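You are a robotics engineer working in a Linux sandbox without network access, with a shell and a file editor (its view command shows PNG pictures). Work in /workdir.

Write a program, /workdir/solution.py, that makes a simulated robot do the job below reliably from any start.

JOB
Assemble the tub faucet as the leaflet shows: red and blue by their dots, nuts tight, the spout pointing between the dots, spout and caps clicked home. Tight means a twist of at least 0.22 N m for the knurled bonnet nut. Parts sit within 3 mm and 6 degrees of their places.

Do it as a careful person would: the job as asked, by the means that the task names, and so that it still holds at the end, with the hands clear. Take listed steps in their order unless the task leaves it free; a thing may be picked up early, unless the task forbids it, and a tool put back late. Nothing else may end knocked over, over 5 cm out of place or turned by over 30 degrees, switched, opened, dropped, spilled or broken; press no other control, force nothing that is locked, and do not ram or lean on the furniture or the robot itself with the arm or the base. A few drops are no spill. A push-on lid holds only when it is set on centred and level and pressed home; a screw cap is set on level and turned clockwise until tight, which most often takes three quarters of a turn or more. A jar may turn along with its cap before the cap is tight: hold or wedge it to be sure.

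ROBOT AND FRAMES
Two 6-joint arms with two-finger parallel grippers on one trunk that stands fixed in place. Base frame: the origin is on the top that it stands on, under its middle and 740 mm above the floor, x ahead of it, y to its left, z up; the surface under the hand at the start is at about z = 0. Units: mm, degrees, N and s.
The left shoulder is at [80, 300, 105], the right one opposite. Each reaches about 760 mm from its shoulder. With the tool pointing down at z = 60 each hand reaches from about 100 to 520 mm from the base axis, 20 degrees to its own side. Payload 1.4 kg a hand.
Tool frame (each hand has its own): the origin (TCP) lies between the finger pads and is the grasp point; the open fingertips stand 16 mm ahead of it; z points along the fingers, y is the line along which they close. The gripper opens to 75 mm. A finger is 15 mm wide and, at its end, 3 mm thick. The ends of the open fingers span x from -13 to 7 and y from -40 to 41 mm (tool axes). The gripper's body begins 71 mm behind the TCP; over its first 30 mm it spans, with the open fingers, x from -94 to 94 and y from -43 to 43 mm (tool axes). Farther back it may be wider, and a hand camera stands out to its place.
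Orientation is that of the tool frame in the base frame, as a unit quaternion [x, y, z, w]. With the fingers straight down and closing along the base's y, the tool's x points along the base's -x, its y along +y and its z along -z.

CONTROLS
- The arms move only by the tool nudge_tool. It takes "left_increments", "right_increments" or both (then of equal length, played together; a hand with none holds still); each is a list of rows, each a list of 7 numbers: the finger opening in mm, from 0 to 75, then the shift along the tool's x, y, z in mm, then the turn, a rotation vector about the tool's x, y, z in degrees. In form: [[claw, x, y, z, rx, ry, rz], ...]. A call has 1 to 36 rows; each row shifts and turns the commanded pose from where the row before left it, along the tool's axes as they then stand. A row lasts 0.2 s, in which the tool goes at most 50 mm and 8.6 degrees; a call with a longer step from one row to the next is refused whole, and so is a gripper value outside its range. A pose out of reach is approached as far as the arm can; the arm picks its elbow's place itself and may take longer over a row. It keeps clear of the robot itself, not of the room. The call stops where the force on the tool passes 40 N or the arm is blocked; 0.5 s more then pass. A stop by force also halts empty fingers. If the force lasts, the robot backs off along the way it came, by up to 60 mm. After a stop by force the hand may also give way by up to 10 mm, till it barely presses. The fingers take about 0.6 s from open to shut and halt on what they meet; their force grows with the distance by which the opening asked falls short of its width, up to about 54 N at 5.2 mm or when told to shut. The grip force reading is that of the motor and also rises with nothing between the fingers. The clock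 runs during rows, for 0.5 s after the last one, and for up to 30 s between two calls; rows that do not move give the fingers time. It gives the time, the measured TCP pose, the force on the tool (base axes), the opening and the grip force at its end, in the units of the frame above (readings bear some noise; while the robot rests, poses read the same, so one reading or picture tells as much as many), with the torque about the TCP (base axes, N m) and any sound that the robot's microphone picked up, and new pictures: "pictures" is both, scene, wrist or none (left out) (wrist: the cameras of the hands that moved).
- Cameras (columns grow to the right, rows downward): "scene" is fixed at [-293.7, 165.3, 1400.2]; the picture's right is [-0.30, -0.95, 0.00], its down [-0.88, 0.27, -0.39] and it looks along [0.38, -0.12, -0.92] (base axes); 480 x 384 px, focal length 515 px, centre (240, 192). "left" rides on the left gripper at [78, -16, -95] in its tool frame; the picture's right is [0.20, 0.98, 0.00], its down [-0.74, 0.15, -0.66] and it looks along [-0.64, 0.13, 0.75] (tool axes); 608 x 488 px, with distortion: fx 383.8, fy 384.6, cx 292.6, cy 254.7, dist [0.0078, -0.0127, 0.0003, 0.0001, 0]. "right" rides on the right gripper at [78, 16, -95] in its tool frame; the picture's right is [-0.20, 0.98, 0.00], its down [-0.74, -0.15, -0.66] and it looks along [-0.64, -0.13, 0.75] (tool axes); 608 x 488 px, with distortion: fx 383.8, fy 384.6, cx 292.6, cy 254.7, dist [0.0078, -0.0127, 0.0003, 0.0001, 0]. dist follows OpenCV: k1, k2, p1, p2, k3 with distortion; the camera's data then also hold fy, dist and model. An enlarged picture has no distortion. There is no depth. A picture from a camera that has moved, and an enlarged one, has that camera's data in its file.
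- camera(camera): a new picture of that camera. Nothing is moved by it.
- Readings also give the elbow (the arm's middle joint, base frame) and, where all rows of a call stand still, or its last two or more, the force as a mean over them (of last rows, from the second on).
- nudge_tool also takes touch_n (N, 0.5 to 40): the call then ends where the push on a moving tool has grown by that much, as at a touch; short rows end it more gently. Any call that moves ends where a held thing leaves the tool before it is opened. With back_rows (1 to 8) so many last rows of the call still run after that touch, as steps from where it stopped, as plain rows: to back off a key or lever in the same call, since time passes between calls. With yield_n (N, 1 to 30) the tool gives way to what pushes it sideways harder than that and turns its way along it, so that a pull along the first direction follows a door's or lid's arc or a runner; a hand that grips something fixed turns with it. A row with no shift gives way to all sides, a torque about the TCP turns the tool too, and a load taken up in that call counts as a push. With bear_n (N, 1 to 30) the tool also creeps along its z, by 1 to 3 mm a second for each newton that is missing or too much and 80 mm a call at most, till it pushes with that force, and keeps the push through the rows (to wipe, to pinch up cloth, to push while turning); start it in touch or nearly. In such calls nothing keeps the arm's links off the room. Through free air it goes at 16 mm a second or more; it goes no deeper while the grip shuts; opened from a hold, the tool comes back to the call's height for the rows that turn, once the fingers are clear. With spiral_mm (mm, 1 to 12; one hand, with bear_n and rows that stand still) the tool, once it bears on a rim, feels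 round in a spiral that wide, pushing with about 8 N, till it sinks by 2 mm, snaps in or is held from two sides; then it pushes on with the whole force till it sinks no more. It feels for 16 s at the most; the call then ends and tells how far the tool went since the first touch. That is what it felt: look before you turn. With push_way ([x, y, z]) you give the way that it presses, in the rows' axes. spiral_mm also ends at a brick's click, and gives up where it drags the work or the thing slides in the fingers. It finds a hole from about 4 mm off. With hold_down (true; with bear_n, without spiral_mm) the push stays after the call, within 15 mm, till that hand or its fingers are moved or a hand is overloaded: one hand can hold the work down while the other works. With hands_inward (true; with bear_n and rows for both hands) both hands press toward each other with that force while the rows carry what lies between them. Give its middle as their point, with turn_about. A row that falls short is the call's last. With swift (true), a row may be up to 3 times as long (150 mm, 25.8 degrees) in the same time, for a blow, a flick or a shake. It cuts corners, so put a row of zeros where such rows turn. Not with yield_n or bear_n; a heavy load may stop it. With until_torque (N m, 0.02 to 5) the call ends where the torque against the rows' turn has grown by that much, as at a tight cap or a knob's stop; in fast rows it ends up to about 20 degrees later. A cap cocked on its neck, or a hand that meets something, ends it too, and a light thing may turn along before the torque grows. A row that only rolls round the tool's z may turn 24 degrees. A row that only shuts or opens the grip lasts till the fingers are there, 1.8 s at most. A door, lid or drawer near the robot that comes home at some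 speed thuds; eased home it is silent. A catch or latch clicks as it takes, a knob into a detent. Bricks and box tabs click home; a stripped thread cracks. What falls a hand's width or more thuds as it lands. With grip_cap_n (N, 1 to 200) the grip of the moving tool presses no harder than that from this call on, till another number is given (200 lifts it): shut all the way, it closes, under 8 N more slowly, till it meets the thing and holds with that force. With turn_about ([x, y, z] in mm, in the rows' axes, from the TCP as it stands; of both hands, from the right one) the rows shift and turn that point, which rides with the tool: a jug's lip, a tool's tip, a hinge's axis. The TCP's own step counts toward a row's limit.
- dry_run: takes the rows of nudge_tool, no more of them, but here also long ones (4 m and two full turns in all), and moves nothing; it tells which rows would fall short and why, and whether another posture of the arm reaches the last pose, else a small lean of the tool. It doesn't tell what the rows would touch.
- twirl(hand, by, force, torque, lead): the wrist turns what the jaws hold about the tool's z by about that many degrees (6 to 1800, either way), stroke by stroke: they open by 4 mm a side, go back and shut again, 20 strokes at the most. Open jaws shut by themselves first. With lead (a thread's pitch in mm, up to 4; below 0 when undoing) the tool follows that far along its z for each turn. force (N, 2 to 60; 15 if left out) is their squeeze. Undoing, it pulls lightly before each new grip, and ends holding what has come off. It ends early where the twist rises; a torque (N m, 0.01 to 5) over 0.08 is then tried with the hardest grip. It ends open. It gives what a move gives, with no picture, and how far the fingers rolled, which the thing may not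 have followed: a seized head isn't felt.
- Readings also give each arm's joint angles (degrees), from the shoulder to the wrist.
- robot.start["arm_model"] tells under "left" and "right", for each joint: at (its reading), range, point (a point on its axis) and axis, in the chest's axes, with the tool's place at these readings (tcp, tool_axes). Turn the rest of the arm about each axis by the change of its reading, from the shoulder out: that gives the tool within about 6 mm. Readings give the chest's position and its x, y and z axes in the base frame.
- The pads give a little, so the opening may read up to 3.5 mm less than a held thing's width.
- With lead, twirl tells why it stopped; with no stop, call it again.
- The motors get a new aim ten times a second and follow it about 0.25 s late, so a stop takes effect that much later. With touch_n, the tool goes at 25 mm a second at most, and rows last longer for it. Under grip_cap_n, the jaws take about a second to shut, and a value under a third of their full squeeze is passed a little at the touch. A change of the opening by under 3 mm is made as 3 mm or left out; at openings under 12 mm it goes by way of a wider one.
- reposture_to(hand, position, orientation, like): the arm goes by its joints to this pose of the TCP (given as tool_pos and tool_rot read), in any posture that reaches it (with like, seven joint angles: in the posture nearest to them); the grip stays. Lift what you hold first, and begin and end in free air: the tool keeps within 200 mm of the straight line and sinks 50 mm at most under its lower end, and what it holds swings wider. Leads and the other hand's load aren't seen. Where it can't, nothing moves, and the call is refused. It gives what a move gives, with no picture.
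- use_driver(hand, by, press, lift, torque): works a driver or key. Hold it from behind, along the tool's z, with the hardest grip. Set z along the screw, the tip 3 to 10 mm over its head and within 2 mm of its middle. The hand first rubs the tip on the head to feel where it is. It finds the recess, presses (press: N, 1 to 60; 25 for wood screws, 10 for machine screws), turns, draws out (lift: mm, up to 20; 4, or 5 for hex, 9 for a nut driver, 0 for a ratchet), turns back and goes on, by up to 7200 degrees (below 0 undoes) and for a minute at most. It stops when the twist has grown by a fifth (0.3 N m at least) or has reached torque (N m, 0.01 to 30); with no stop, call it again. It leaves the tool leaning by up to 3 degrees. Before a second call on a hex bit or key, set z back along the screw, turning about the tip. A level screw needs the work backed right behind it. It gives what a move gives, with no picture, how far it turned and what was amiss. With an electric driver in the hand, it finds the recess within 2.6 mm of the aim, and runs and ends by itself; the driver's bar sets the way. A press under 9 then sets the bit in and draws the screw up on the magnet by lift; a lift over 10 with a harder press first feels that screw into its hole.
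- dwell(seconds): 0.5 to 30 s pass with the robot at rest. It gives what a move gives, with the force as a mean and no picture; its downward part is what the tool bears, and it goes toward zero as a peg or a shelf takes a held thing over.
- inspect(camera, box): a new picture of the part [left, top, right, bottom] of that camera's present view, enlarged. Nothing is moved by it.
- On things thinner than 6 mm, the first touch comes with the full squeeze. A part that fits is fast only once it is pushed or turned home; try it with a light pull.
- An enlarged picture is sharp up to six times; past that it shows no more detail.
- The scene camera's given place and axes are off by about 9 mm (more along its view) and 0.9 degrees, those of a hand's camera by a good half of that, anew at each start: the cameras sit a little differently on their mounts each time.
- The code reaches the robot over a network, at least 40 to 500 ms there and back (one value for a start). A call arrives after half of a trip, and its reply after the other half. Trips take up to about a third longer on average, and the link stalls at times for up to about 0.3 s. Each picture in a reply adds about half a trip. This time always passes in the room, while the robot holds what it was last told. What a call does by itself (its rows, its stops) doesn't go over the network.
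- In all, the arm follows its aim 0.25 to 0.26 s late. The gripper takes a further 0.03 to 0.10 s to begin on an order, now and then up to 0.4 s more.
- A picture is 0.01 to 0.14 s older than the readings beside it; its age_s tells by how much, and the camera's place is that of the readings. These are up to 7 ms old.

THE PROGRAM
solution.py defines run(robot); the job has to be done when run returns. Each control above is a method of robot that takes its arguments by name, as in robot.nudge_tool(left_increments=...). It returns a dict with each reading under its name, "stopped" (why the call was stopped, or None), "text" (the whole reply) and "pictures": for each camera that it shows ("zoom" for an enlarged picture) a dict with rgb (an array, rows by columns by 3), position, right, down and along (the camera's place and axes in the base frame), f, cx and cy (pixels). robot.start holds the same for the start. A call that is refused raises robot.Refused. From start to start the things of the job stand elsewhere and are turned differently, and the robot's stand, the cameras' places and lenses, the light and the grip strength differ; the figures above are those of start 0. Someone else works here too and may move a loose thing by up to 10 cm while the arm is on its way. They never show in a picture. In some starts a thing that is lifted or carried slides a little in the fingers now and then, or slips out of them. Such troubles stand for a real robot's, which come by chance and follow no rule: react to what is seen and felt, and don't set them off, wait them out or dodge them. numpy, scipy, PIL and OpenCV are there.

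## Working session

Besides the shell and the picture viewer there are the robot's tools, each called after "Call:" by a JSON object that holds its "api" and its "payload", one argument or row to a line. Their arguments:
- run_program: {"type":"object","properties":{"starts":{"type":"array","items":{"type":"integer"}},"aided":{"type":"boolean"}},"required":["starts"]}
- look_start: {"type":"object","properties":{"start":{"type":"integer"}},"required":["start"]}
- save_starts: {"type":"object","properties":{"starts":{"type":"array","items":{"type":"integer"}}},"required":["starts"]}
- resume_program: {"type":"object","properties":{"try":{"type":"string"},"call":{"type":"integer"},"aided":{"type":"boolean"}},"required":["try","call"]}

Start 0 reads:
time: 0.0
left_tool_pos: [400.5, 291.2, 118.9]
left_tool_rot: [-0.003, 1.0, -0.011, 0.003]
left_wrist_force: [-0.6, -0.4, -0.4]
left_wrist_torque: [0.0, 0.03, -0.03]
left_width: 75.0
left_finger_force: 0.1
left_joint angles: [0.7, 24.9, 0.0, 75.4, 79.3, 88.7, 1.1]
left_elbow: [191.0, 297.9, 344.1]
right_tool_pos: [398.9, -292.7, 125.4]
right_tool_rot: [0.003, 1.0, 0.008, 0.0]
right_wrist_force: [-1.2, -0.2, 0.0]
right_wrist_torque: [0.0, 0.01, 0.0]
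right_width: 75.0
right_finger_force: 0.0
right_joint angles: [0.7, 25.1, 0.0, 73.8, 81.1, 89.1, 1.0]
right_elbow: [192.0, -298.0, 344.0]
chest position: [0.1, 0.0, 105.0]
chest axes: [[1.0, 0.0, 0.0], [0.0, 1.0, 0.0], [0.0, 0.0, 1.0]]
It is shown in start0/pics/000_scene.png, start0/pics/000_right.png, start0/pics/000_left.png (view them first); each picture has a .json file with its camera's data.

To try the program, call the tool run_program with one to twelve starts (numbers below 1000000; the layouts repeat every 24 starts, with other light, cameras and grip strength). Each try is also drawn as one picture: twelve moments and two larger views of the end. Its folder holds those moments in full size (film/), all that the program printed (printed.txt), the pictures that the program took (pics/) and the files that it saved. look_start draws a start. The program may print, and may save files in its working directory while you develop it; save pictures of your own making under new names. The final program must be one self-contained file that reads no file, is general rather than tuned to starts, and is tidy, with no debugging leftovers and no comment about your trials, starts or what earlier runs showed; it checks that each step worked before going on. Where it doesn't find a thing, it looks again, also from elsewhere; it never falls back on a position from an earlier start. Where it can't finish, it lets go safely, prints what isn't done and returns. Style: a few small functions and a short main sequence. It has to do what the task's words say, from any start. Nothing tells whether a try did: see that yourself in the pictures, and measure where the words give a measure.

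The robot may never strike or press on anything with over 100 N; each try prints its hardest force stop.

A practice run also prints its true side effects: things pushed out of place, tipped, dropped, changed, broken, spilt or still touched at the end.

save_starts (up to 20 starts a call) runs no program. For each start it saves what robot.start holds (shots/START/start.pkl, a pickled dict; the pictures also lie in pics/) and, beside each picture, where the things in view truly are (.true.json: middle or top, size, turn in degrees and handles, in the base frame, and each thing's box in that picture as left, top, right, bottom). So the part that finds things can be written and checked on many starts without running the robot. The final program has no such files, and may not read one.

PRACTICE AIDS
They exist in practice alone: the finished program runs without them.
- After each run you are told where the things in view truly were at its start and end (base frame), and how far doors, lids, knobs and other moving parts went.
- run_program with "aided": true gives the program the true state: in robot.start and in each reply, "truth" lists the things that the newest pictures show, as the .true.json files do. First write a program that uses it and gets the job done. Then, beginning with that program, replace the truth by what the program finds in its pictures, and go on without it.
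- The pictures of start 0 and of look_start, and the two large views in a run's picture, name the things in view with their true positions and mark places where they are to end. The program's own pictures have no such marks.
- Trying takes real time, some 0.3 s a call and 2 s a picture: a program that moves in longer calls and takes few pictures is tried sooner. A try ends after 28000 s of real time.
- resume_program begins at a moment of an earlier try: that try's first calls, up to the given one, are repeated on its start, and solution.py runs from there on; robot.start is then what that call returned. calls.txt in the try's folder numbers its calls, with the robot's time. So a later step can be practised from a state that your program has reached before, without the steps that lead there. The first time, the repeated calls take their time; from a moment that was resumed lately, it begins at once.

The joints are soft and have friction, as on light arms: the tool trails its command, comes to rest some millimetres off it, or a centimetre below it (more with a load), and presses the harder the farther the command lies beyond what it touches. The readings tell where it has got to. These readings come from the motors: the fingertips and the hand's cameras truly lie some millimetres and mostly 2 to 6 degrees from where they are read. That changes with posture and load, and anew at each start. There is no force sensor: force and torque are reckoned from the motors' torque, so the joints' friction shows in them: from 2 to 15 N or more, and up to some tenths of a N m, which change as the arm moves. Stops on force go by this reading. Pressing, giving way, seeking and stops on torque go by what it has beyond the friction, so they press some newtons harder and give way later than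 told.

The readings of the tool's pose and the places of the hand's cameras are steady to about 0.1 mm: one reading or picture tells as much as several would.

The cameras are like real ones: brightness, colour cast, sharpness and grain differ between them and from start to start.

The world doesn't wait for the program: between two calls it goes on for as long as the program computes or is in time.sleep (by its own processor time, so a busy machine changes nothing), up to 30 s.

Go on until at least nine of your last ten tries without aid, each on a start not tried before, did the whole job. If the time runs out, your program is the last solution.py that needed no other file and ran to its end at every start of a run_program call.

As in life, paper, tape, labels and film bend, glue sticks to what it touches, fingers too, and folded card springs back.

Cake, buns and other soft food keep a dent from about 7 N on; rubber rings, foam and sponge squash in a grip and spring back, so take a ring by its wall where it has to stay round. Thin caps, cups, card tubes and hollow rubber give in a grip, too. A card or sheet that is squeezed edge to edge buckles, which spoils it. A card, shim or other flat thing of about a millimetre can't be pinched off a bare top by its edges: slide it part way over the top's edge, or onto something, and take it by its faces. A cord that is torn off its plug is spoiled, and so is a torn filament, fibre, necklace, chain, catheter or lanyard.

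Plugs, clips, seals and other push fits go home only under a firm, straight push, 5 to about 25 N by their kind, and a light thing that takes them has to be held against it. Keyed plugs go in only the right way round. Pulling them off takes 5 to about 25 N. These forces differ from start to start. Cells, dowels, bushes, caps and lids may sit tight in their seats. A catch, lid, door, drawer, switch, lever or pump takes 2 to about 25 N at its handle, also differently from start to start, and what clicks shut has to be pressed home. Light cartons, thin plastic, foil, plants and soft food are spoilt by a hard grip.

```bash
cd /workdir; ls -laR . | head -50; cat start0/pics/*.json; nproc; free -g; python3 -V; python3 -c "import cv2, scipy, numpy; print(cv2.__version__, scipy.__version__, numpy.__version__)"
```

```text
.:
total 16
drwxr-xr-x  4 agent agent 4096 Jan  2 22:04 .
drwxr-xr-x 22 root  root  4096 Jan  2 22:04 ..
drwxr-xr-x  2 agent agent 4096 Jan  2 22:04 pics
drwxr-xr-x  3 agent agent 4096 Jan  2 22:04 start0

./pics:
total 8
drwxr-xr-x 2 agent agent 4096 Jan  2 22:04 .
drwxr-xr-x 4 agent agent 4096 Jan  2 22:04 ..

./start0:
total 12
drwxr-xr-x 3 agent agent 4096 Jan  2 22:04 .
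drwxr-xr-x 4 agent agent 4096 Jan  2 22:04 ..
drwxr-xr-x 2 agent agent 4096 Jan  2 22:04 pics

./start0/pics:
total 908
drwxr-xr-x 2 agent agent   4096 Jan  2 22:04 .
drwxr-xr-x 3 agent agent   4096 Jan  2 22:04 ..
-rw-r--r-- 1 agent agent    274 Jan  1  1970 000_left.json
-rw-r--r-- 1 agent agent 347225 Jan  1  1970 000_left.png
-rw-r--r-- 1 agent agent    275 Jan  1  1970 000_right.json
-rw-r--r-- 1 agent agent 274821 Jan  1  1970 000_right.png
-rw-r--r-- 1 agent agent    196 Jan  1  1970 000_scene.json
-rw-r--r-- 1 agent agent 282576 Jan  1  1970 000_scene.png
{"position": [321.3, 276.6, 213.5], "right": [-0.2097, 0.9774, -0.0249], "down": [0.7343, 0.1744, 0.6559], "along": [0.6456, 0.1192, -0.7544], "f": 383.8, "cx": 292.6, "cy": 254.7, "fy": 384.6, "dist": [0.0078, -0.0127, 0.0003, 0.0001, 0], "model": "radial", "age_s": 0.094}{"position": [320.8, -278.1, 220.3], "right": [0.2083, 0.9779, 0.0143], "down": [0.7384, -0.1668, 0.6535], "along": [0.6414, -0.1257, -0.7568], "f": 383.8, "cx": 292.6, "cy": 254.7, "fy": 384.6, "dist": [0.0078, -0.0127, 0.0003, 0.0001, 0], "model": "radial", "age_s": 0.089}{"position": [-293.7, 165.3, 1400.2], "right": [-0.298, -0.9546, 0.0], "down": [-0.8775, 0.274, -0.3936], "along": [0.3757, -0.1173, -0.9193], "f": 515.1, "cx": 240.0, "cy": 192.0, "age_s": 0.089}2
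               total        used        free      shared  buff/cache   available
Mem:               3           0           3           0           0           3
Swap:              0           0           0
Python 3.13.15
4.12.0 1.16.1 2.3.5
```

View /workdir/start0/pics/000_scene.png

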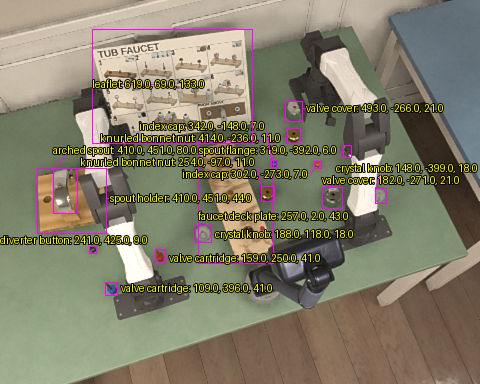

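View /workdir/start0/pics/000_right.png

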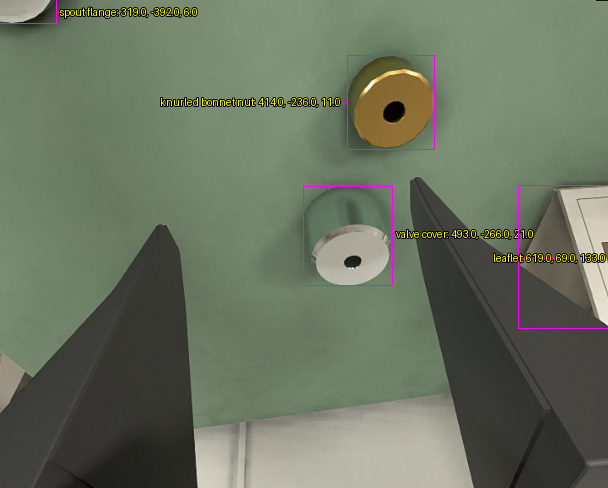

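View /workdir/start0/pics/000_left.png

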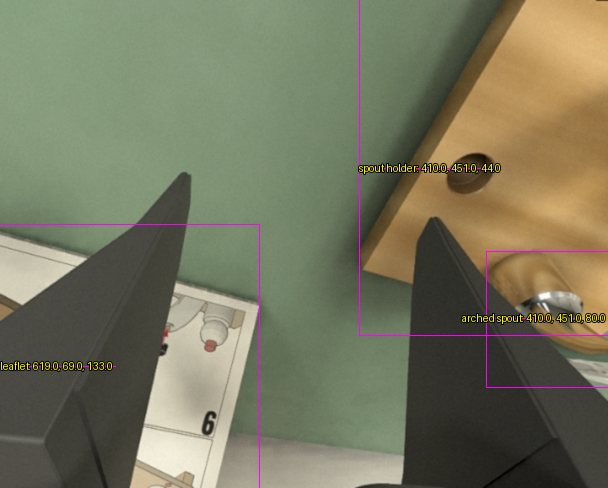

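Call:
{"api": "save_starts", "payload": {
  "starts": [0,1,2,3,4,5,6,7,8,9,10,11]
}}

```text
shots/0: start.pkl, pics/000_scene.true.json, pics/000_right.true.json, pics/000_left.true.json
shots/1: start.pkl, pics/000_scene.true.json, pics/000_right.true.json, pics/000_left.true.json
shots/2: start.pkl, pics/000_scene.true.json, pics/000_right.true.json, pics/000_left.true.json
shots/3: start.pkl, pics/000_scene.true.json, pics/000_right.true.json, pics/000_left.true.json
shots/4: start.pkl, pics/000_scene.true.json, pics/000_right.true.json, pics/000_left.true.json
shots/5: start.pkl, pics/000_scene.true.json, pics/000_right.true.json, pics/000_left.true.json
shots/6: start.pkl, pics/000_scene.true.json, pics/000_right.true.json, pics/000_left.true.json
shots/7: start.pkl, pics/000_scene.true.json, pics/000_right.true.json, pics/000_left.true.json
shots/8: start.pkl, pics/000_scene.true.json, pics/000_right.true.json, pics/000_left.true.json
shots/9: start.pkl, pics/000_scene.true.json, pics/000_right.true.json, pics/000_left.true.json
shots/10: start.pkl, pics/000_scene.true.json, pics/000_right.true.json, pics/000_left.true.json
shots/11: start.pkl, pics/000_scene.true.json, pics/000_right.true.json, pics/000_left.true.json
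```

Call:
{"api": "look_start", "payload": {
  "start": 1
}}

```text
time: 0.0
left_tool_pos: [398.3, 291.9, 115.3]
left_tool_rot: [-0.005, 1.0, -0.011, -0.001]
left_wrist_force: [0.4, -0.1, -0.1]
left_wrist_torque: [-0.01, 0.0, -0.01]
left_width: 74.9
left_finger_force: 0.0
left_joint angles: [0.6, 24.8, 0.0, 76.6, 78.7, 88.7, 1.2]
left_elbow: [190.9, 299.2, 345.2]
right_tool_pos: [400.3, -291.1, 122.0]
right_tool_rot: [0.002, 1.0, 0.011, -0.003]
right_wrist_force: [0.1, 0.5, 0.2]
right_wrist_torque: [0.0, -0.02, -0.01]
right_width: 74.9
right_finger_force: 0.0
right_joint angles: [0.7, 25.6, 0.0, 73.9, 80.8, 88.7, 0.9]
right_elbow: [193.9, -297.9, 342.9]
chest position: [-0.0, 0.1, 105.0]
chest axes: [[1.0, 0.0, 0.0], [0.0, 1.0, 0.0], [0.0, 0.0, 1.0]]
pictures: runs/002_start1/pics/000_scene.png, runs/002_start1/pics/000_right.png, runs/002_start1/pics/000_left.png
```

```bash
cd /workdir; ls -R . | head -60; cat shots/0/pics/000_scene.true.json; echo; cat shots/0/pics/000_right.true.json
```

```text
.:
pics
runs
shots
start0

./pics:

./runs:
002_start1

./runs/002_start1:
pics

./runs/002_start1/pics:
000_left.json
000_left.png
000_right.json
000_right.png
000_scene.json
000_scene.png

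./shots:
0
1
10
11
2
3
4
5
6
7
8
9

./shots/0:
pics
start.pkl

./shots/0/pics:
000_left.json
000_left.png
000_left.true.json
000_right.json
000_right.png
000_right.true.json
000_scene.json
000_scene.png
000_scene.true.json

./shots/1:
pics
start.pkl

./shots/1/pics:
000_left.json
000_left.png
000_left.true.json
000_right.json
{"time_s": 0.0, "things": [{"name": "faucet deck plate", "centre": [257.0, 2.0, 43.0], "size": [360.0, 110.0, 86.0], "yaw": 2.0, "tilt": 0, "foot_top_z": [0.0, 86.0], "box": [198, 140, 273, 263]}, {"name": "valve cartridge", "centre": [159.0, 250.0, 41.0], "size": [22.0, 22.0, 81.0], "yaw": -99.0, "tilt": 0, "foot_top_z": [0.0, 81.0], "box": [155, 249, 165, 262]}, {"name": "valve cover", "centre": [493.0, -266.0, 21.0], "size": [52.0, 52.0, 41.0], "yaw": -47.0, "tilt": 0, "foot_top_z": [0.0, 41.0], "box": [285, 101, 302, 121]}, {"name": "crystal knob", "centre": [188.0, 118.0, 18.0], "size": [45.0, 45.0, 36.0], "yaw": -105.0, "tilt": 0, "foot_top_z": [0.0, 36.0], "box": [195, 225, 211, 242]}, {"name": "valve cartridge", "centre": [109.0, 396.0, 41.0], "size": [22.0, 22.0, 81.0], "yaw": -115.0, "tilt": 0, "foot_top_z": [0.0, 81.0], "box": [105, 282, 117, 295]}, {"name": "valve cover", "centre": [182.0, -271.0, 21.0], "size": [52.0, 52.0, 41.0], "yaw": -51.0, "tilt": 0, "foot_top_z": [0.0, 41.0], "box": [322, 187, 342, 208]}, {"name": "crystal knob", "centre": [148.0, -399.0, 18.0], "size": [45.0, 45.0, 36.0], "yaw": 170.0, "tilt": 0, "foot_top_z": [0.0, 36.0], "box": [375, 188, 386, 203]}, {"name": "spout flange", "centre": [319.0, -392.0, 6.0], "size": [54.0, 54.0, 11.0], "yaw": 33.0, "tilt": 0, "foot_top_z": [0.0, 11.0], "box": [343, 145, 351, 157]}, {"name": "knurled bonnet nut", "centre": [254.0, -97.0, 11.0], "size": [40.0, 40.0, 22.0], "yaw": -15.0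, "tilt": 0, "foot_top_z": [0.0, 22.0], "box": [261, 186, 274, 201]}, {"name": "index cap", "centre": [302.0, -273.0, 7.0], "size": [18.0, 18.0, 14.0], "yaw": -76.0, "tilt": 0, "foot_top_z": [0.0, 14.0], "box": [314, 161, 321, 168]}, {"name": "knurled bonnet nut", "centre": [414.0, -236.0, 11.0], "size": [40.0, 40.0, 22.0], "yaw": -105.0, "tilt": 0, "foot_top_z": [0.0, 22.0], "box": [287, 128, 300, 143]}, {"name": "index cap", "centre": [342.0, -148.0, 7.0], "size": [18.0, 18.0, 14.0], "yaw": -90.0, "tilt": 0, "foot_top_z": [0.0, 14.0], "box": [271, 160, 277, 167]}, {"name": "arched spout", "centre": [410.0, 451.0, 80.0], "size": [40.0, 155.0, 120.0], "yaw": -96.0, "tilt": 0, "foot_top_z": [20.0, 141.0], "box": [53, 168, 77, 213]}, {"name": "diverter button", "centre": [241.0, 425.0, 9.0], "size": [17.0, 17.0, 17.0], "yaw": -63.0, "tilt": 0, "foot_top_z": [0.0, 17.0], "box": [89, 246, 96, 253]}, {"name": "spout holder", "centre": [410.0, 451.0, 44.0], "size": [190.0, 175.0, 87.0], "yaw": -96.0, "tilt": 0, "foot_top_z": [0.0, 87.0], "box": [37, 168, 106, 233]}, {"name": "leaflet", "centre": [619.0, 69.0, 133.0], "size": [420.0, 193.0, 265.0], "yaw": -98.0, "tilt": 0, "foot_top_z": [0.0, 265.0], "box": [92, 29, 252, 143]}]}
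{"time_s": 0.0, "things": [{"name": "faucet deck plate", "centre": [257.0, 2.0, 43.0], "size": [360.0, 110.0, 86.0], "yaw": 2.0, "tilt": 0, "foot_top_z": [0.0, 86.0]}, {"name": "valve cartridge", "centre": [159.0, 250.0, 41.0], "size": [22.0, 22.0, 81.0], "yaw": -99.0, "tilt": 0, "foot_top_z": [0.0, 81.0]}, {"name": "valve cover", "centre": [493.0, -266.0, 21.0], "size": [52.0, 52.0, 41.0], "yaw": -47.0, "tilt": 0, "foot_top_z": [0.0, 41.0], "box": [303, 186, 392, 285]}, {"name": "crystal knob", "centre": [188.0, 118.0, 18.0], "size": [45.0, 45.0, 36.0], "yaw": -105.0, "tilt": 0, "foot_top_z": [0.0, 36.0]}, {"name": "valve cartridge", "centre": [109.0, 396.0, 41.0], "size": [22.0, 22.0, 81.0], "yaw": -115.0, "tilt": 0, "foot_top_z": [0.0, 81.0]}, {"name": "valve cover", "centre": [182.0, -271.0, 21.0], "size": [52.0, 52.0, 41.0], "yaw": -51.0, "tilt": 0, "foot_top_z": [0.0, 41.0]}, {"name": "crystal knob", "centre": [148.0, -399.0, 18.0], "size": [45.0, 45.0, 36.0], "yaw": 170.0, "tilt": 0, "foot_top_z": [0.0, 36.0]}, {"name": "spout flange", "centre": [319.0, -392.0, 6.0], "size": [54.0, 54.0, 11.0], "yaw": 33.0, "tilt": 0, "foot_top_z": [0.0, 11.0], "box": [-25, -1, 56, 23]}, {"name": "knurled bonnet nut", "centre": [254.0, -97.0, 11.0], "size": [40.0, 40.0, 22.0], "yaw": -15.0, "tilt": 0, "foot_top_z": [0.0, 22.0]}, {"name": "index cap", "centre": [302.0, -273.0, 7.0], "size": [18.0, 18.0, 14.0], "yaw": -76.0, "tilt": 0, "foot_top_z": [0.0, 14.0]}, {"name": "knurled bonnet nut", "centre": [414.0, -236.0, 11.0], "size": [40.0, 40.0, 22.0], "yaw": -105.0, "tilt": 0, "foot_top_z": [0.0, 22.0], "box": [347, 55, 434, 149]}, {"name": "index cap", "centre": [342.0, -148.0, 7.0], "size": [18.0, 18.0, 14.0], "yaw": -90.0, "tilt": 0, "foot_top_z": [0.0, 14.0]}, {"name": "arched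 spout", "centre": [410.0, 451.0, 80.0], "size": [40.0, 155.0, 120.0], "yaw": -96.0, "tilt": 0, "foot_top_z": [20.0, 141.0]}, {"name": "diverter button", "centre": [241.0, 425.0, 9.0], "size": [17.0, 17.0, 17.0], "yaw": -63.0, "tilt": 0, "foot_top_z": [0.0, 17.0]}, {"name": "spout holder", "centre": [410.0, 451.0, 44.0], "size": [190.0, 175.0, 87.0], "yaw": -96.0, "tilt": 0, "foot_top_z": [0.0, 87.0]}, {"name": "leaflet", "centre": [619.0, 69.0, 133.0], "size": [420.0, 193.0, 265.0], "yaw": -98.0, "tilt": 0, "foot_top_z": [0.0, 265.0], "box": [518, 185, 612, 328]}]}
```

View /workdir/runs/002_start1/pics/000_scene.png

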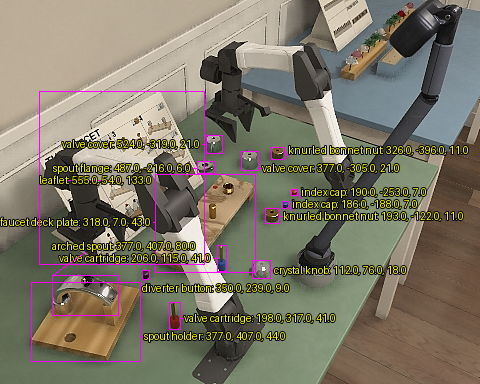

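Call:
{"api": "save_starts", "payload": {
  "starts": [12,13,14,15,16,17,18,19,20,21,22,23]
}}

```text
shots/12: start.pkl, pics/000_scene.true.json, pics/000_right.true.json, pics/000_left.true.json
shots/13: start.pkl, pics/000_scene.true.json, pics/000_right.true.json, pics/000_left.true.json
shots/14: start.pkl, pics/000_scene.true.json, pics/000_right.true.json, pics/000_left.true.json
shots/15: start.pkl, pics/000_scene.true.json, pics/000_right.true.json, pics/000_left.true.json
shots/16: start.pkl, pics/000_scene.true.json, pics/000_right.true.json, pics/000_left.true.json
shots/17: start.pkl, pics/000_scene.true.json, pics/000_right.true.json, pics/000_left.true.json
shots/18: start.pkl, pics/000_scene.true.json, pics/000_right.true.json, pics/000_left.true.json
shots/19: start.pkl, pics/000_scene.true.json, pics/000_right.true.json, pics/000_left.true.json
shots/20: start.pkl, pics/000_scene.true.json, pics/000_right.true.json, pics/000_left.true.json
shots/21: start.pkl, pics/000_scene.true.json, pics/000_right.true.json, pics/000_left.true.json
shots/22: start.pkl, pics/000_scene.true.json, pics/000_right.true.json, pics/000_left.true.json
shots/23: start.pkl, pics/000_scene.true.json, pics/000_right.true.json, pics/000_left.true.json
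```

```bash
cd /workdir; mkdir -p tmp; cat > tmp/montage.py <<'E'
import cv2, numpy as np, json, pickle
for k in range(4):
    ims=[]
    for s in range(6*k,6*k+6):
        im=cv2.imread(f'shots/{s}/pics/000_scene.png')
        im=cv2.resize(im,None,fx=1.3,fy=1.3,interpolation=cv2.INTER_CUBIC)
        cv2.putText(im,str(s),(5,25),0,0.9,(0,255,255),2)
        ims.append(im)
    cv2.imwrite(f'tmp/m{k}.png',np.vstack([np.hstack(ims[:3]),np.hstack(ims[3:])]))
for s in range(24):
    c=json.load(open(f'shots/{s}/pics/000_scene.json'))
    print(s,c['position'],c['along'],c['f'])
    t=json.load(open(f'shots/{s}/pics/000_scene.true.json'))
    print('   ',' | '.join(f"{x['name'].split()[-1]} {x['centre'][0]:.0f},{x['centre'][1]:.0f}"+(f" y{x['yaw']:.0f}" if x['name'] in('faucet deck plate','arched spout','leaflet') else '') for x in t['things']))
d=pickle.load(open('shots/0/start.pkl','rb'))
for k,v in d.items():
    if k!='pictures': print(k,v)
    else:
        for n,p in v.items(): print(n,{a:(b if a!='rgb' else b.shape) for a,b in p.items()})
E
python3 tmp/montage.py
```

```text
0 [-293.7, 165.3, 1400.2] [0.3757, -0.1173, -0.9193] 515.1
    plate 257,2 y2 | cartridge 159,250 | cover 493,-266 | knob 188,118 | cartridge 109,396 | cover 182,-271 | knob 148,-399 | flange 319,-392 | nut 254,-97 | cap 302,-273 | nut 414,-236 | cap 342,-148 | spout 410,451 y-96 | button 241,425 | holder 410,451 | leaflet 619,69 y-98
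1 [-313.1, 881.9, 1009.1] [0.4119, -0.6489, -0.6397] 527.5
    plate 318,7 y96 | cartridge 198,317 | cover 377,-305 | knob 112,76 | cartridge 206,115 | cover 524,-319 | flange 487,-216 | nut 193,-122 | cap 190,-253 | nut 326,-396 | cap 186,-188 | spout 377,407 y-71 | button 350,239 | holder 377,407 | leaflet 555,54 y-94
2 [-483.3, 1173.2, 1322.3] [0.4187, -0.6035, -0.6786] 527.5
    plate 306,187 y-92 | cartridge 89,419 | cover 457,-238 | knob 195,77 | cartridge 445,373 | cover 40,-101 | knob 288,-311 | flange 489,5 | nut 241,-74 | nut 433,-160 | spout 340,551 y-93 | leaflet 648,206 y-89 | holder 340,551
3 [-298.9, -666.0, 1146.6] [0.4671, 0.4399, -0.767] 527.5
    plate 330,0 y-90 | cover 484,-262 | knob 187,-170 | cartridge 546,341 | cover 377,-239 | knob 226,37 | flange 459,18 | cap 381,-426 | nut 249,-338 | cap 343,-334 | spout 372,330 y-90 | button 58,95 | holder 373,330 | leaflet 627,71 y-85
4 [-106.7, -791.2, 1166.2] [0.245, 0.5655, -0.7875] 527.5
    plate 355,11 y92 | cartridge 214,220 | cover 173,-40 | knob 44,-127 | cartridge 361,242 | cover 581,-285 | knob 160,124 | flange 287,-382 | cap 261,-290 | nut 425,-237 | cap 355,-254 | spout 353,415 y-70 | button 210,307 | holder 354,415 | leaflet 617,103 y-86
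5 [-68.2, 233.4, 1177.2] [0.2897, -0.0501, -0.9558] 414.7
    plate 321,195 y-94 | cartridge 509,204 | cover 139,-153 | knob 191,126 | cartridge 491,685 | cover 436,-58 | knob 141,-231 | flange 471,262 | nut 201,-25 | cap 316,-238 | nut 286,-79 | cap 223,-124 | spout 365,517 y-90 | button 150,257 | leaflet 635,298 y-90 | holder 365,517
6 [16.9, 198.7, 1134.5] [0.1784, -0.0186, -0.9838] 414.3
    plate 412,269 y90 | cartridge 245,428 | cover 531,32 | knob 464,-219 | cartridge 463,594 | cover 431,-29 | knob 88,92 | flange 228,-207 | nut 262,148 | cap 210,-60 | nut 305,-42 | cap 357,47 | spout 311,590 y-64 | leaflet 613,332 y-82 | holder 311,591
7 [4.6, -426.5, 837.2] [0.3389, 0.5462, -0.766] 492.1
    plate 305,210 y-89 | cartridge 192,208 | cover 66,143 | knob 432,140 | cartridge 410,250 | cover 468,-278 | knob 258,-159 | nut 165,11 | cap 273,-92 | nut 392,-180 | cap 444,-30 | spout 409,526 y-99 | button 143,95 | holder 409,526 | leaflet 612,132 y-93
8 [302.2, 383.7, 1140.8] [0.072, -0.1557, -0.9852] 369.3
    plate 291,324 y38 | cartridge 776,401 | cover 573,220 | knob 276,-193 | cartridge 545,146 | cover 390,126 | knob 117,133 | flange 364,-46 | nut 199,35 | cap 194,-78 | nut 181,-137 | cap 246,-98 | spout 645,482 y-140 | button 613,300 | holder 645,482 | leaflet 693,-12 y-135
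9 [-127.9, -245.7, 919.2] [0.3973, 0.314, -0.8623] 451.9
    plate 283,110 y177 | cartridge 251,358 | cover 555,-164 | knob 264,259 | cover 131,-205 | knob 378,-219 | flange 108,-61 | nut 222,-57 | cap 223,-135 | nut 290,-286 | cap 259,-203 | spout 354,519 y-94 | button 203,546 | holder 354,519 | leaflet 596,117 y-91
10 [-282.6, -506.0, 714.1] [0.6109, 0.5245, -0.593] 527.5
    plate 311,142 y155 | cartridge 261,318 | cover 349,-338 | knob 489,-48 | cartridge 392,635 | cover 136,-193 | knob 200,-45 | flange 121,-41 | nut 305,-50 | cap 235,-121 | nut 428,-185 | cap 403,-96 | spout 345,497 y-92 | button 243,369 | holder 345,497 | leaflet 650,279 y-91
11 [-453.9, -1212.0, 493.5] [0.5563, 0.7892, -0.26] 527.5
    plate 283,33 y144 | cartridge 499,180 | cover 189,-443 | knob 424,-497 | cartridge 538,473 | cover 365,-234 | knob 139,-220 | flange 253,-351 | nut 274,-224 | cap 269,-451 | nut 430,-389 | cap 315,-296 | spout 374,328 y-83 | holder 374,328 | leaflet 639,29 y-88
12 [-419.9, 1285.7, 1293.8] [0.3821, -0.654, -0.6529] 527.5
    plate 320,218 y-93 | cartridge 418,285 | cover 438,144 | knob 134,95 | cartridge 456,401 | cover 549,-103 | knob 392,-187 | flange 548,-214 | nut 279,-93 | spout 375,567 y-98 | leaflet 604,201 y-86 | holder 375,567
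13 [-214.6, -236.0, 997.0] [0.4476, 0.3745, -0.812] 441.3
    plate 290,274 y-44 | cover 524,-49 | knob 322,-99 | cover 94,-99 | knob 215,-14 | flange 427,6 | nut 283,63 | cap 152,-12 | nut 412,-78 | cap 217,67 | spout 372,630 y-90 | leaflet 632,416 y-96 | holder 373,630
14 [-128.6, 502.3, 884.7] [0.4093, -0.4622, -0.7866] 424.8
    plate 239,103 y-4 | cartridge 449,211 | cover 154,-104 | knob 421,-7 | cartridge 381,238 | cover 242,-278 | knob 442,-418 | flange 425,-154 | nut 347,-128 | cap 351,-315 | nut 314,-366 | cap 338,-262 | spout 240,406 y-114 | holder 240,406 | leaflet 643,39 y-89
15 [-151.5, -1239.8, 575.2] [0.3546, 0.8495, -0.3906] 527.5
    plate 314,29 y153 | cartridge 461,192 | cover 517,-343 | knob 254,-354 | cartridge 221,199 | cover 214,-518 | knob 431,-184 | flange 324,-180 | nut 232,-215 | cap 266,-414 | nut 385,-327 | cap 259,-155 | spout 291,356 y-99 | button 365,222 | holder 291,356 | leaflet 640,-15 y-88
16 [-59.8, -585.4, 687.3] [0.3552, 0.6863, -0.6346] 416.8
    plate 309,224 y-89 | cartridge 175,126 | knob 247,-283 | cartridge 508,415 | cover 444,-188 | knob 171,-162 | flange 189,54 | nut 178,-46 | cap 300,-184 | nut 446,-103 | cap 265,-60 | spout 339,571 y-93 | button 447,304 | leaflet 642,196 y-91 | holder 339,571
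17 [-92.5, -606.0, 893.7] [0.3718, 0.4903, -0.7883] 438.8
    plate 250,-68 y172 | cartridge 208,399 | cover 477,-220 | knob 302,69 | cartridge 153,152 | cover 439,-329 | knob 258,-354 | flange 413,-474 | nut 279,-223 | cap 175,-366 | nut 334,-444 | cap 348,-279 | spout 360,247 y-91 | button 142,66 | holder 360,251 | leaflet 645,69 y-92
18 [-508.6, -1087.9, 436.7] [0.6168, 0.7423, -0.2618] 527.5
    plate 333,-104 y-91 | cartridge 470,88 | cover 225,-214 | knob 258,-331 | cartridge 317,115 | cover 549,-433 | knob 158,-39 | flange 457,-339 | nut 155,-319 | cap 170,-452 | nut 378,-368 | cap 318,-344 | spout 471,245 y-89 | button 221,9 | holder 472,245 | leaflet 637,-128 y-93
19 [-372.1, 873.3, 990.9] [0.5174, -0.5195, -0.68] 527.5
    plate 318,190 y-90 | cartridge 463,306 | cover 262,-282 | cartridge 169,464 | cover 432,-318 | knob 217,38 | flange 567,-134 | nut 175,-55 | cap 186,-183 | nut 382,-244 | spout 409,510 y-86 | button 436,228 | holder 409,510 | leaflet 646,154 y-92
20 [-154.2, 189.0, 988.0] [0.3667, -0.4547, -0.8117] 403.2
    plate 336,-165 y-96 | cartridge 372,258 | cover 476,-359 | knob 317,-577 | cartridge 103,-141 | cover 606,-512 | knob 350,-697 | flange 345,-425 | nut 180,-334 | cap 143,-607 | nut 389,-568 | spout 372,130 y-90 | button 224,-196 | holder 373,130
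21 [-895.7, 1750.7, 1012.4] [0.5225, -0.755, -0.3961] 527.5
    plate 293,101 y53 | cartridge 191,354 | cover 526,-157 | knob 213,-201 | cartridge 195,400 | cover 549,-299 | knob 431,-345 | flange 408,-189 | nut 320,-185 | nut 206,-322 | cap 458,-110 | spout 386,466 y-100 | button 470,216 | holder 387,466 | leaflet 627,208 y-93
22 [55.8, 16.5, 1121.8] [0.1982, 0.0054, -0.9802] 494.8
    plate 295,95 y177 | cartridge 316,263 | cover 402,-163 | knob 217,-100 | cartridge 172,413 | cover 76,-143 | knob 514,-147 | flange 525,-356 | nut 370,-82 | cap 320,-282 | nut 236,-211 | cap 444,-93 | spout 307,418 y-79 | button 192,279 | holder 307,418 | leaflet 620,112 y-89
23 [554.3, 842.6, 927.1] [-0.0768, -0.6074, -0.7907] 509.6
    plate 445,191 y-135 | cartridge 535,495 | cover 557,135 | knob 440,-10 | cartridge 519,416 | cover 429,-117 | knob 126,135 | flange 332,344 | nut 292,4 | cap 102,22 | nut 197,6 | cap 320,-122 | spout 738,377 y-132 | button 307,435 | leaflet 710,21 y-133
stopped None
text time: 0.0
left_tool_pos: [400.5, 291.2, 118.9]
left_tool_rot: [-0.003, 1.0, -0.011, 0.003]
left_wrist_force: [-0.6, -0.4, -0.4]
left_wrist_torque: [0.0, 0.03, -0.03]
left_width: 75.0
left_finger_force: 0.1
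left_joint angles: [0.7, 24.9, 0.0, 75.4, 79.3, 88.7, 1.1]
left_elbow: [191.0, 297.9, 344.1]
right_tool_pos: [398.9, -292.7, 125.4]
right_tool_rot: [0.003, 1.0, 0.008, 0.0]
right_wrist_force: [-1.2, -0.2, 0.0]
right_wrist_torque: [0.0, 0.01, 0.0]
right_width: 75.0
right_finger_force: 0.0
right_joint angles: [0.7, 25.1, 0.0, 73.8, 81.1, 89.1, 1.0]
right_elbow: [192.0, -298.0, 344.0]
chest position: [0.1, 0.0, 105.0]
chest axes: [[1.0, 0.0, 0.0], [0.0, 1.0, 0.0], [0.0, 0.0, 1.0]]
time 0.0
left_tool_pos [400.5, 291.2, 118.9]
left_tool_rot [-0.003, 1.0, -0.011, 0.003]
left_wrist_force [-0.6, -0.4, -0.4]
left_wrist_torque [0.0, 0.03, -0.03]
left_width 75.0
left_finger_force 0.1
left_joint angles [0.7, 24.9, 0.0, 75.4, 79.3, 88.7, 1.1]
left_elbow [191.0, 297.9, 344.1]
right_tool_pos [398.9, -292.7, 125.4]
right_tool_rot [0.003, 1.0, 0.008, 0.0]
right_wrist_force [-1.2, -0.2, 0.0]
right_wrist_torque [0.0, 0.01, 0.0]
right_width 75.0
right_finger_force 0.0
right_joint angles [0.7, 25.1, 0.0, 73.8, 81.1, 89.1, 1.0]
right_elbow [192.0, -298.0, 344.0]
chest position [0.1, 0.0, 105.0]
chest axes [[1.0, 0.0, 0.0], [0.0, 1.0, 0.0], [0.0, 0.0, 1.0]]
scene {'position': array([-293.7,  165.3, 1400.2]), 'right': array([-0.298 , -0.9546,  0.    ]), 'down': array([-0.8775,  0.274 , -0.3936]), 'along': array([ 0.3757, -0.1173, -0.9193]), 'f': 515.1, 'cx': 240.0, 'cy': 192.0, 'age_s': 0.089, 'rgb': (384, 480, 3)}
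right {'position': array([ 320.8, -278.1,  220.3]), 'right': array([0.2083, 0.9779, 0.0143]), 'down': array([ 0.7384, -0.1668,  0.6535]), 'along': array([ 0.6414, -0.1257, -0.7568]), 'f': 383.8, 'cx': 292.6, 'cy': 254.7, 'fy': 384.6, 'dist': array([ 0.0078, -0.0127,  0.0003,  0.0001,  0.    ]), 'model': 'radial', 'age_s': 0.089, 'rgb': (488, 608, 3)}
left {'position': array([321.3, 276.6, 213.5]), 'right': array([-0.2097,  0.9774, -0.0249]), 'down': array([0.7343, 0.1744, 0.6559]), 'along': array([ 0.6456,  0.1192, -0.7544]), 'f': 383.8, 'cx': 292.6, 'cy': 254.7, 'fy': 384.6, 'dist': array([ 0.0078, -0.0127,  0.0003,  0.0001,  0.    ]), 'model': 'radial', 'age_s': 0.094, 'rgb': (488, 608, 3)}
arm_model {'left': {'at': [0.7, 24.94, 0.0, 75.39, 79.33, 88.68, 1.1], 'range': [[-148.0, 173.0], [-88.0, 118.0], [0.0, 0.0], [2.0, 175.0], [-88.0, 88.0], [2.0, 178.0], [-118.0, 118.0]], 'point': [[60.0, 300.0, -40.9], [80.0, 299.7, 0.0], [80.0, 299.7, 0.0], [191.3, 298.4, 239.4], [443.1, 295.3, 254.5], [483.0, 294.8, 180.8], [443.7, 294.5, 145.2]], 'axis': [[0.0, 0.0, -1.0], [0.0123, 0.9999, 0.0], [0.0, 0.0, 0.0], [0.0123, 0.9999, 0.0], [0.0123, 0.9999, 0.0], [0.9999, -0.0123, 0.0059], [-0.0057, 0.0232, 0.9997]], 'slides': [False, False, False, False, False, False, False], 'tcp': [400.5, 291.1, 14.0], 'tool_axes': [[-1.0, -0.007, -0.0055], [-0.0068, 0.9997, -0.0232], [0.0057, -0.0232, -0.9997]]}, 'right': {'at': [0.66, 25.06, 0.0, 73.85, 81.09, 89.07, 0.98], 'range': [[-148.0, 173.0], [-88.0, 118.0], [0.0, 0.0], [2.0, 175.0], [-88.0, 88.0], [2.0, 178.0], [-118.0, 118.0]], 'point': [[60.0, -300.0, -40.9], [80.0, -299.7, 0.0], [80.0, -299.7, 0.0], [191.8, -298.5, 239.2], [443.1, -295.6, 260.5], [482.6, -295.1, 186.5], [443.1, -295.0, 151.3]], 'axis': [[0.0, 0.0, 1.0], [-0.0115, 0.9999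, 0.0], [0.0, 0.0, 0.0], [-0.0115, 0.9999, 0.0], [-0.0115, 0.9999, 0.0], [-0.9999, -0.0115, 0.0], [-0.0001, 0.0163, -0.9999]], 'slides': [False, False, False, False, False, False, False], 'tcp': [399.1, -292.6, 20.3], 'tool_axes': [[-1.0, 0.0056, 0.0002], [0.0056, 0.9999, 0.0163], [-0.0001, 0.0163, -0.9999]]}}
```

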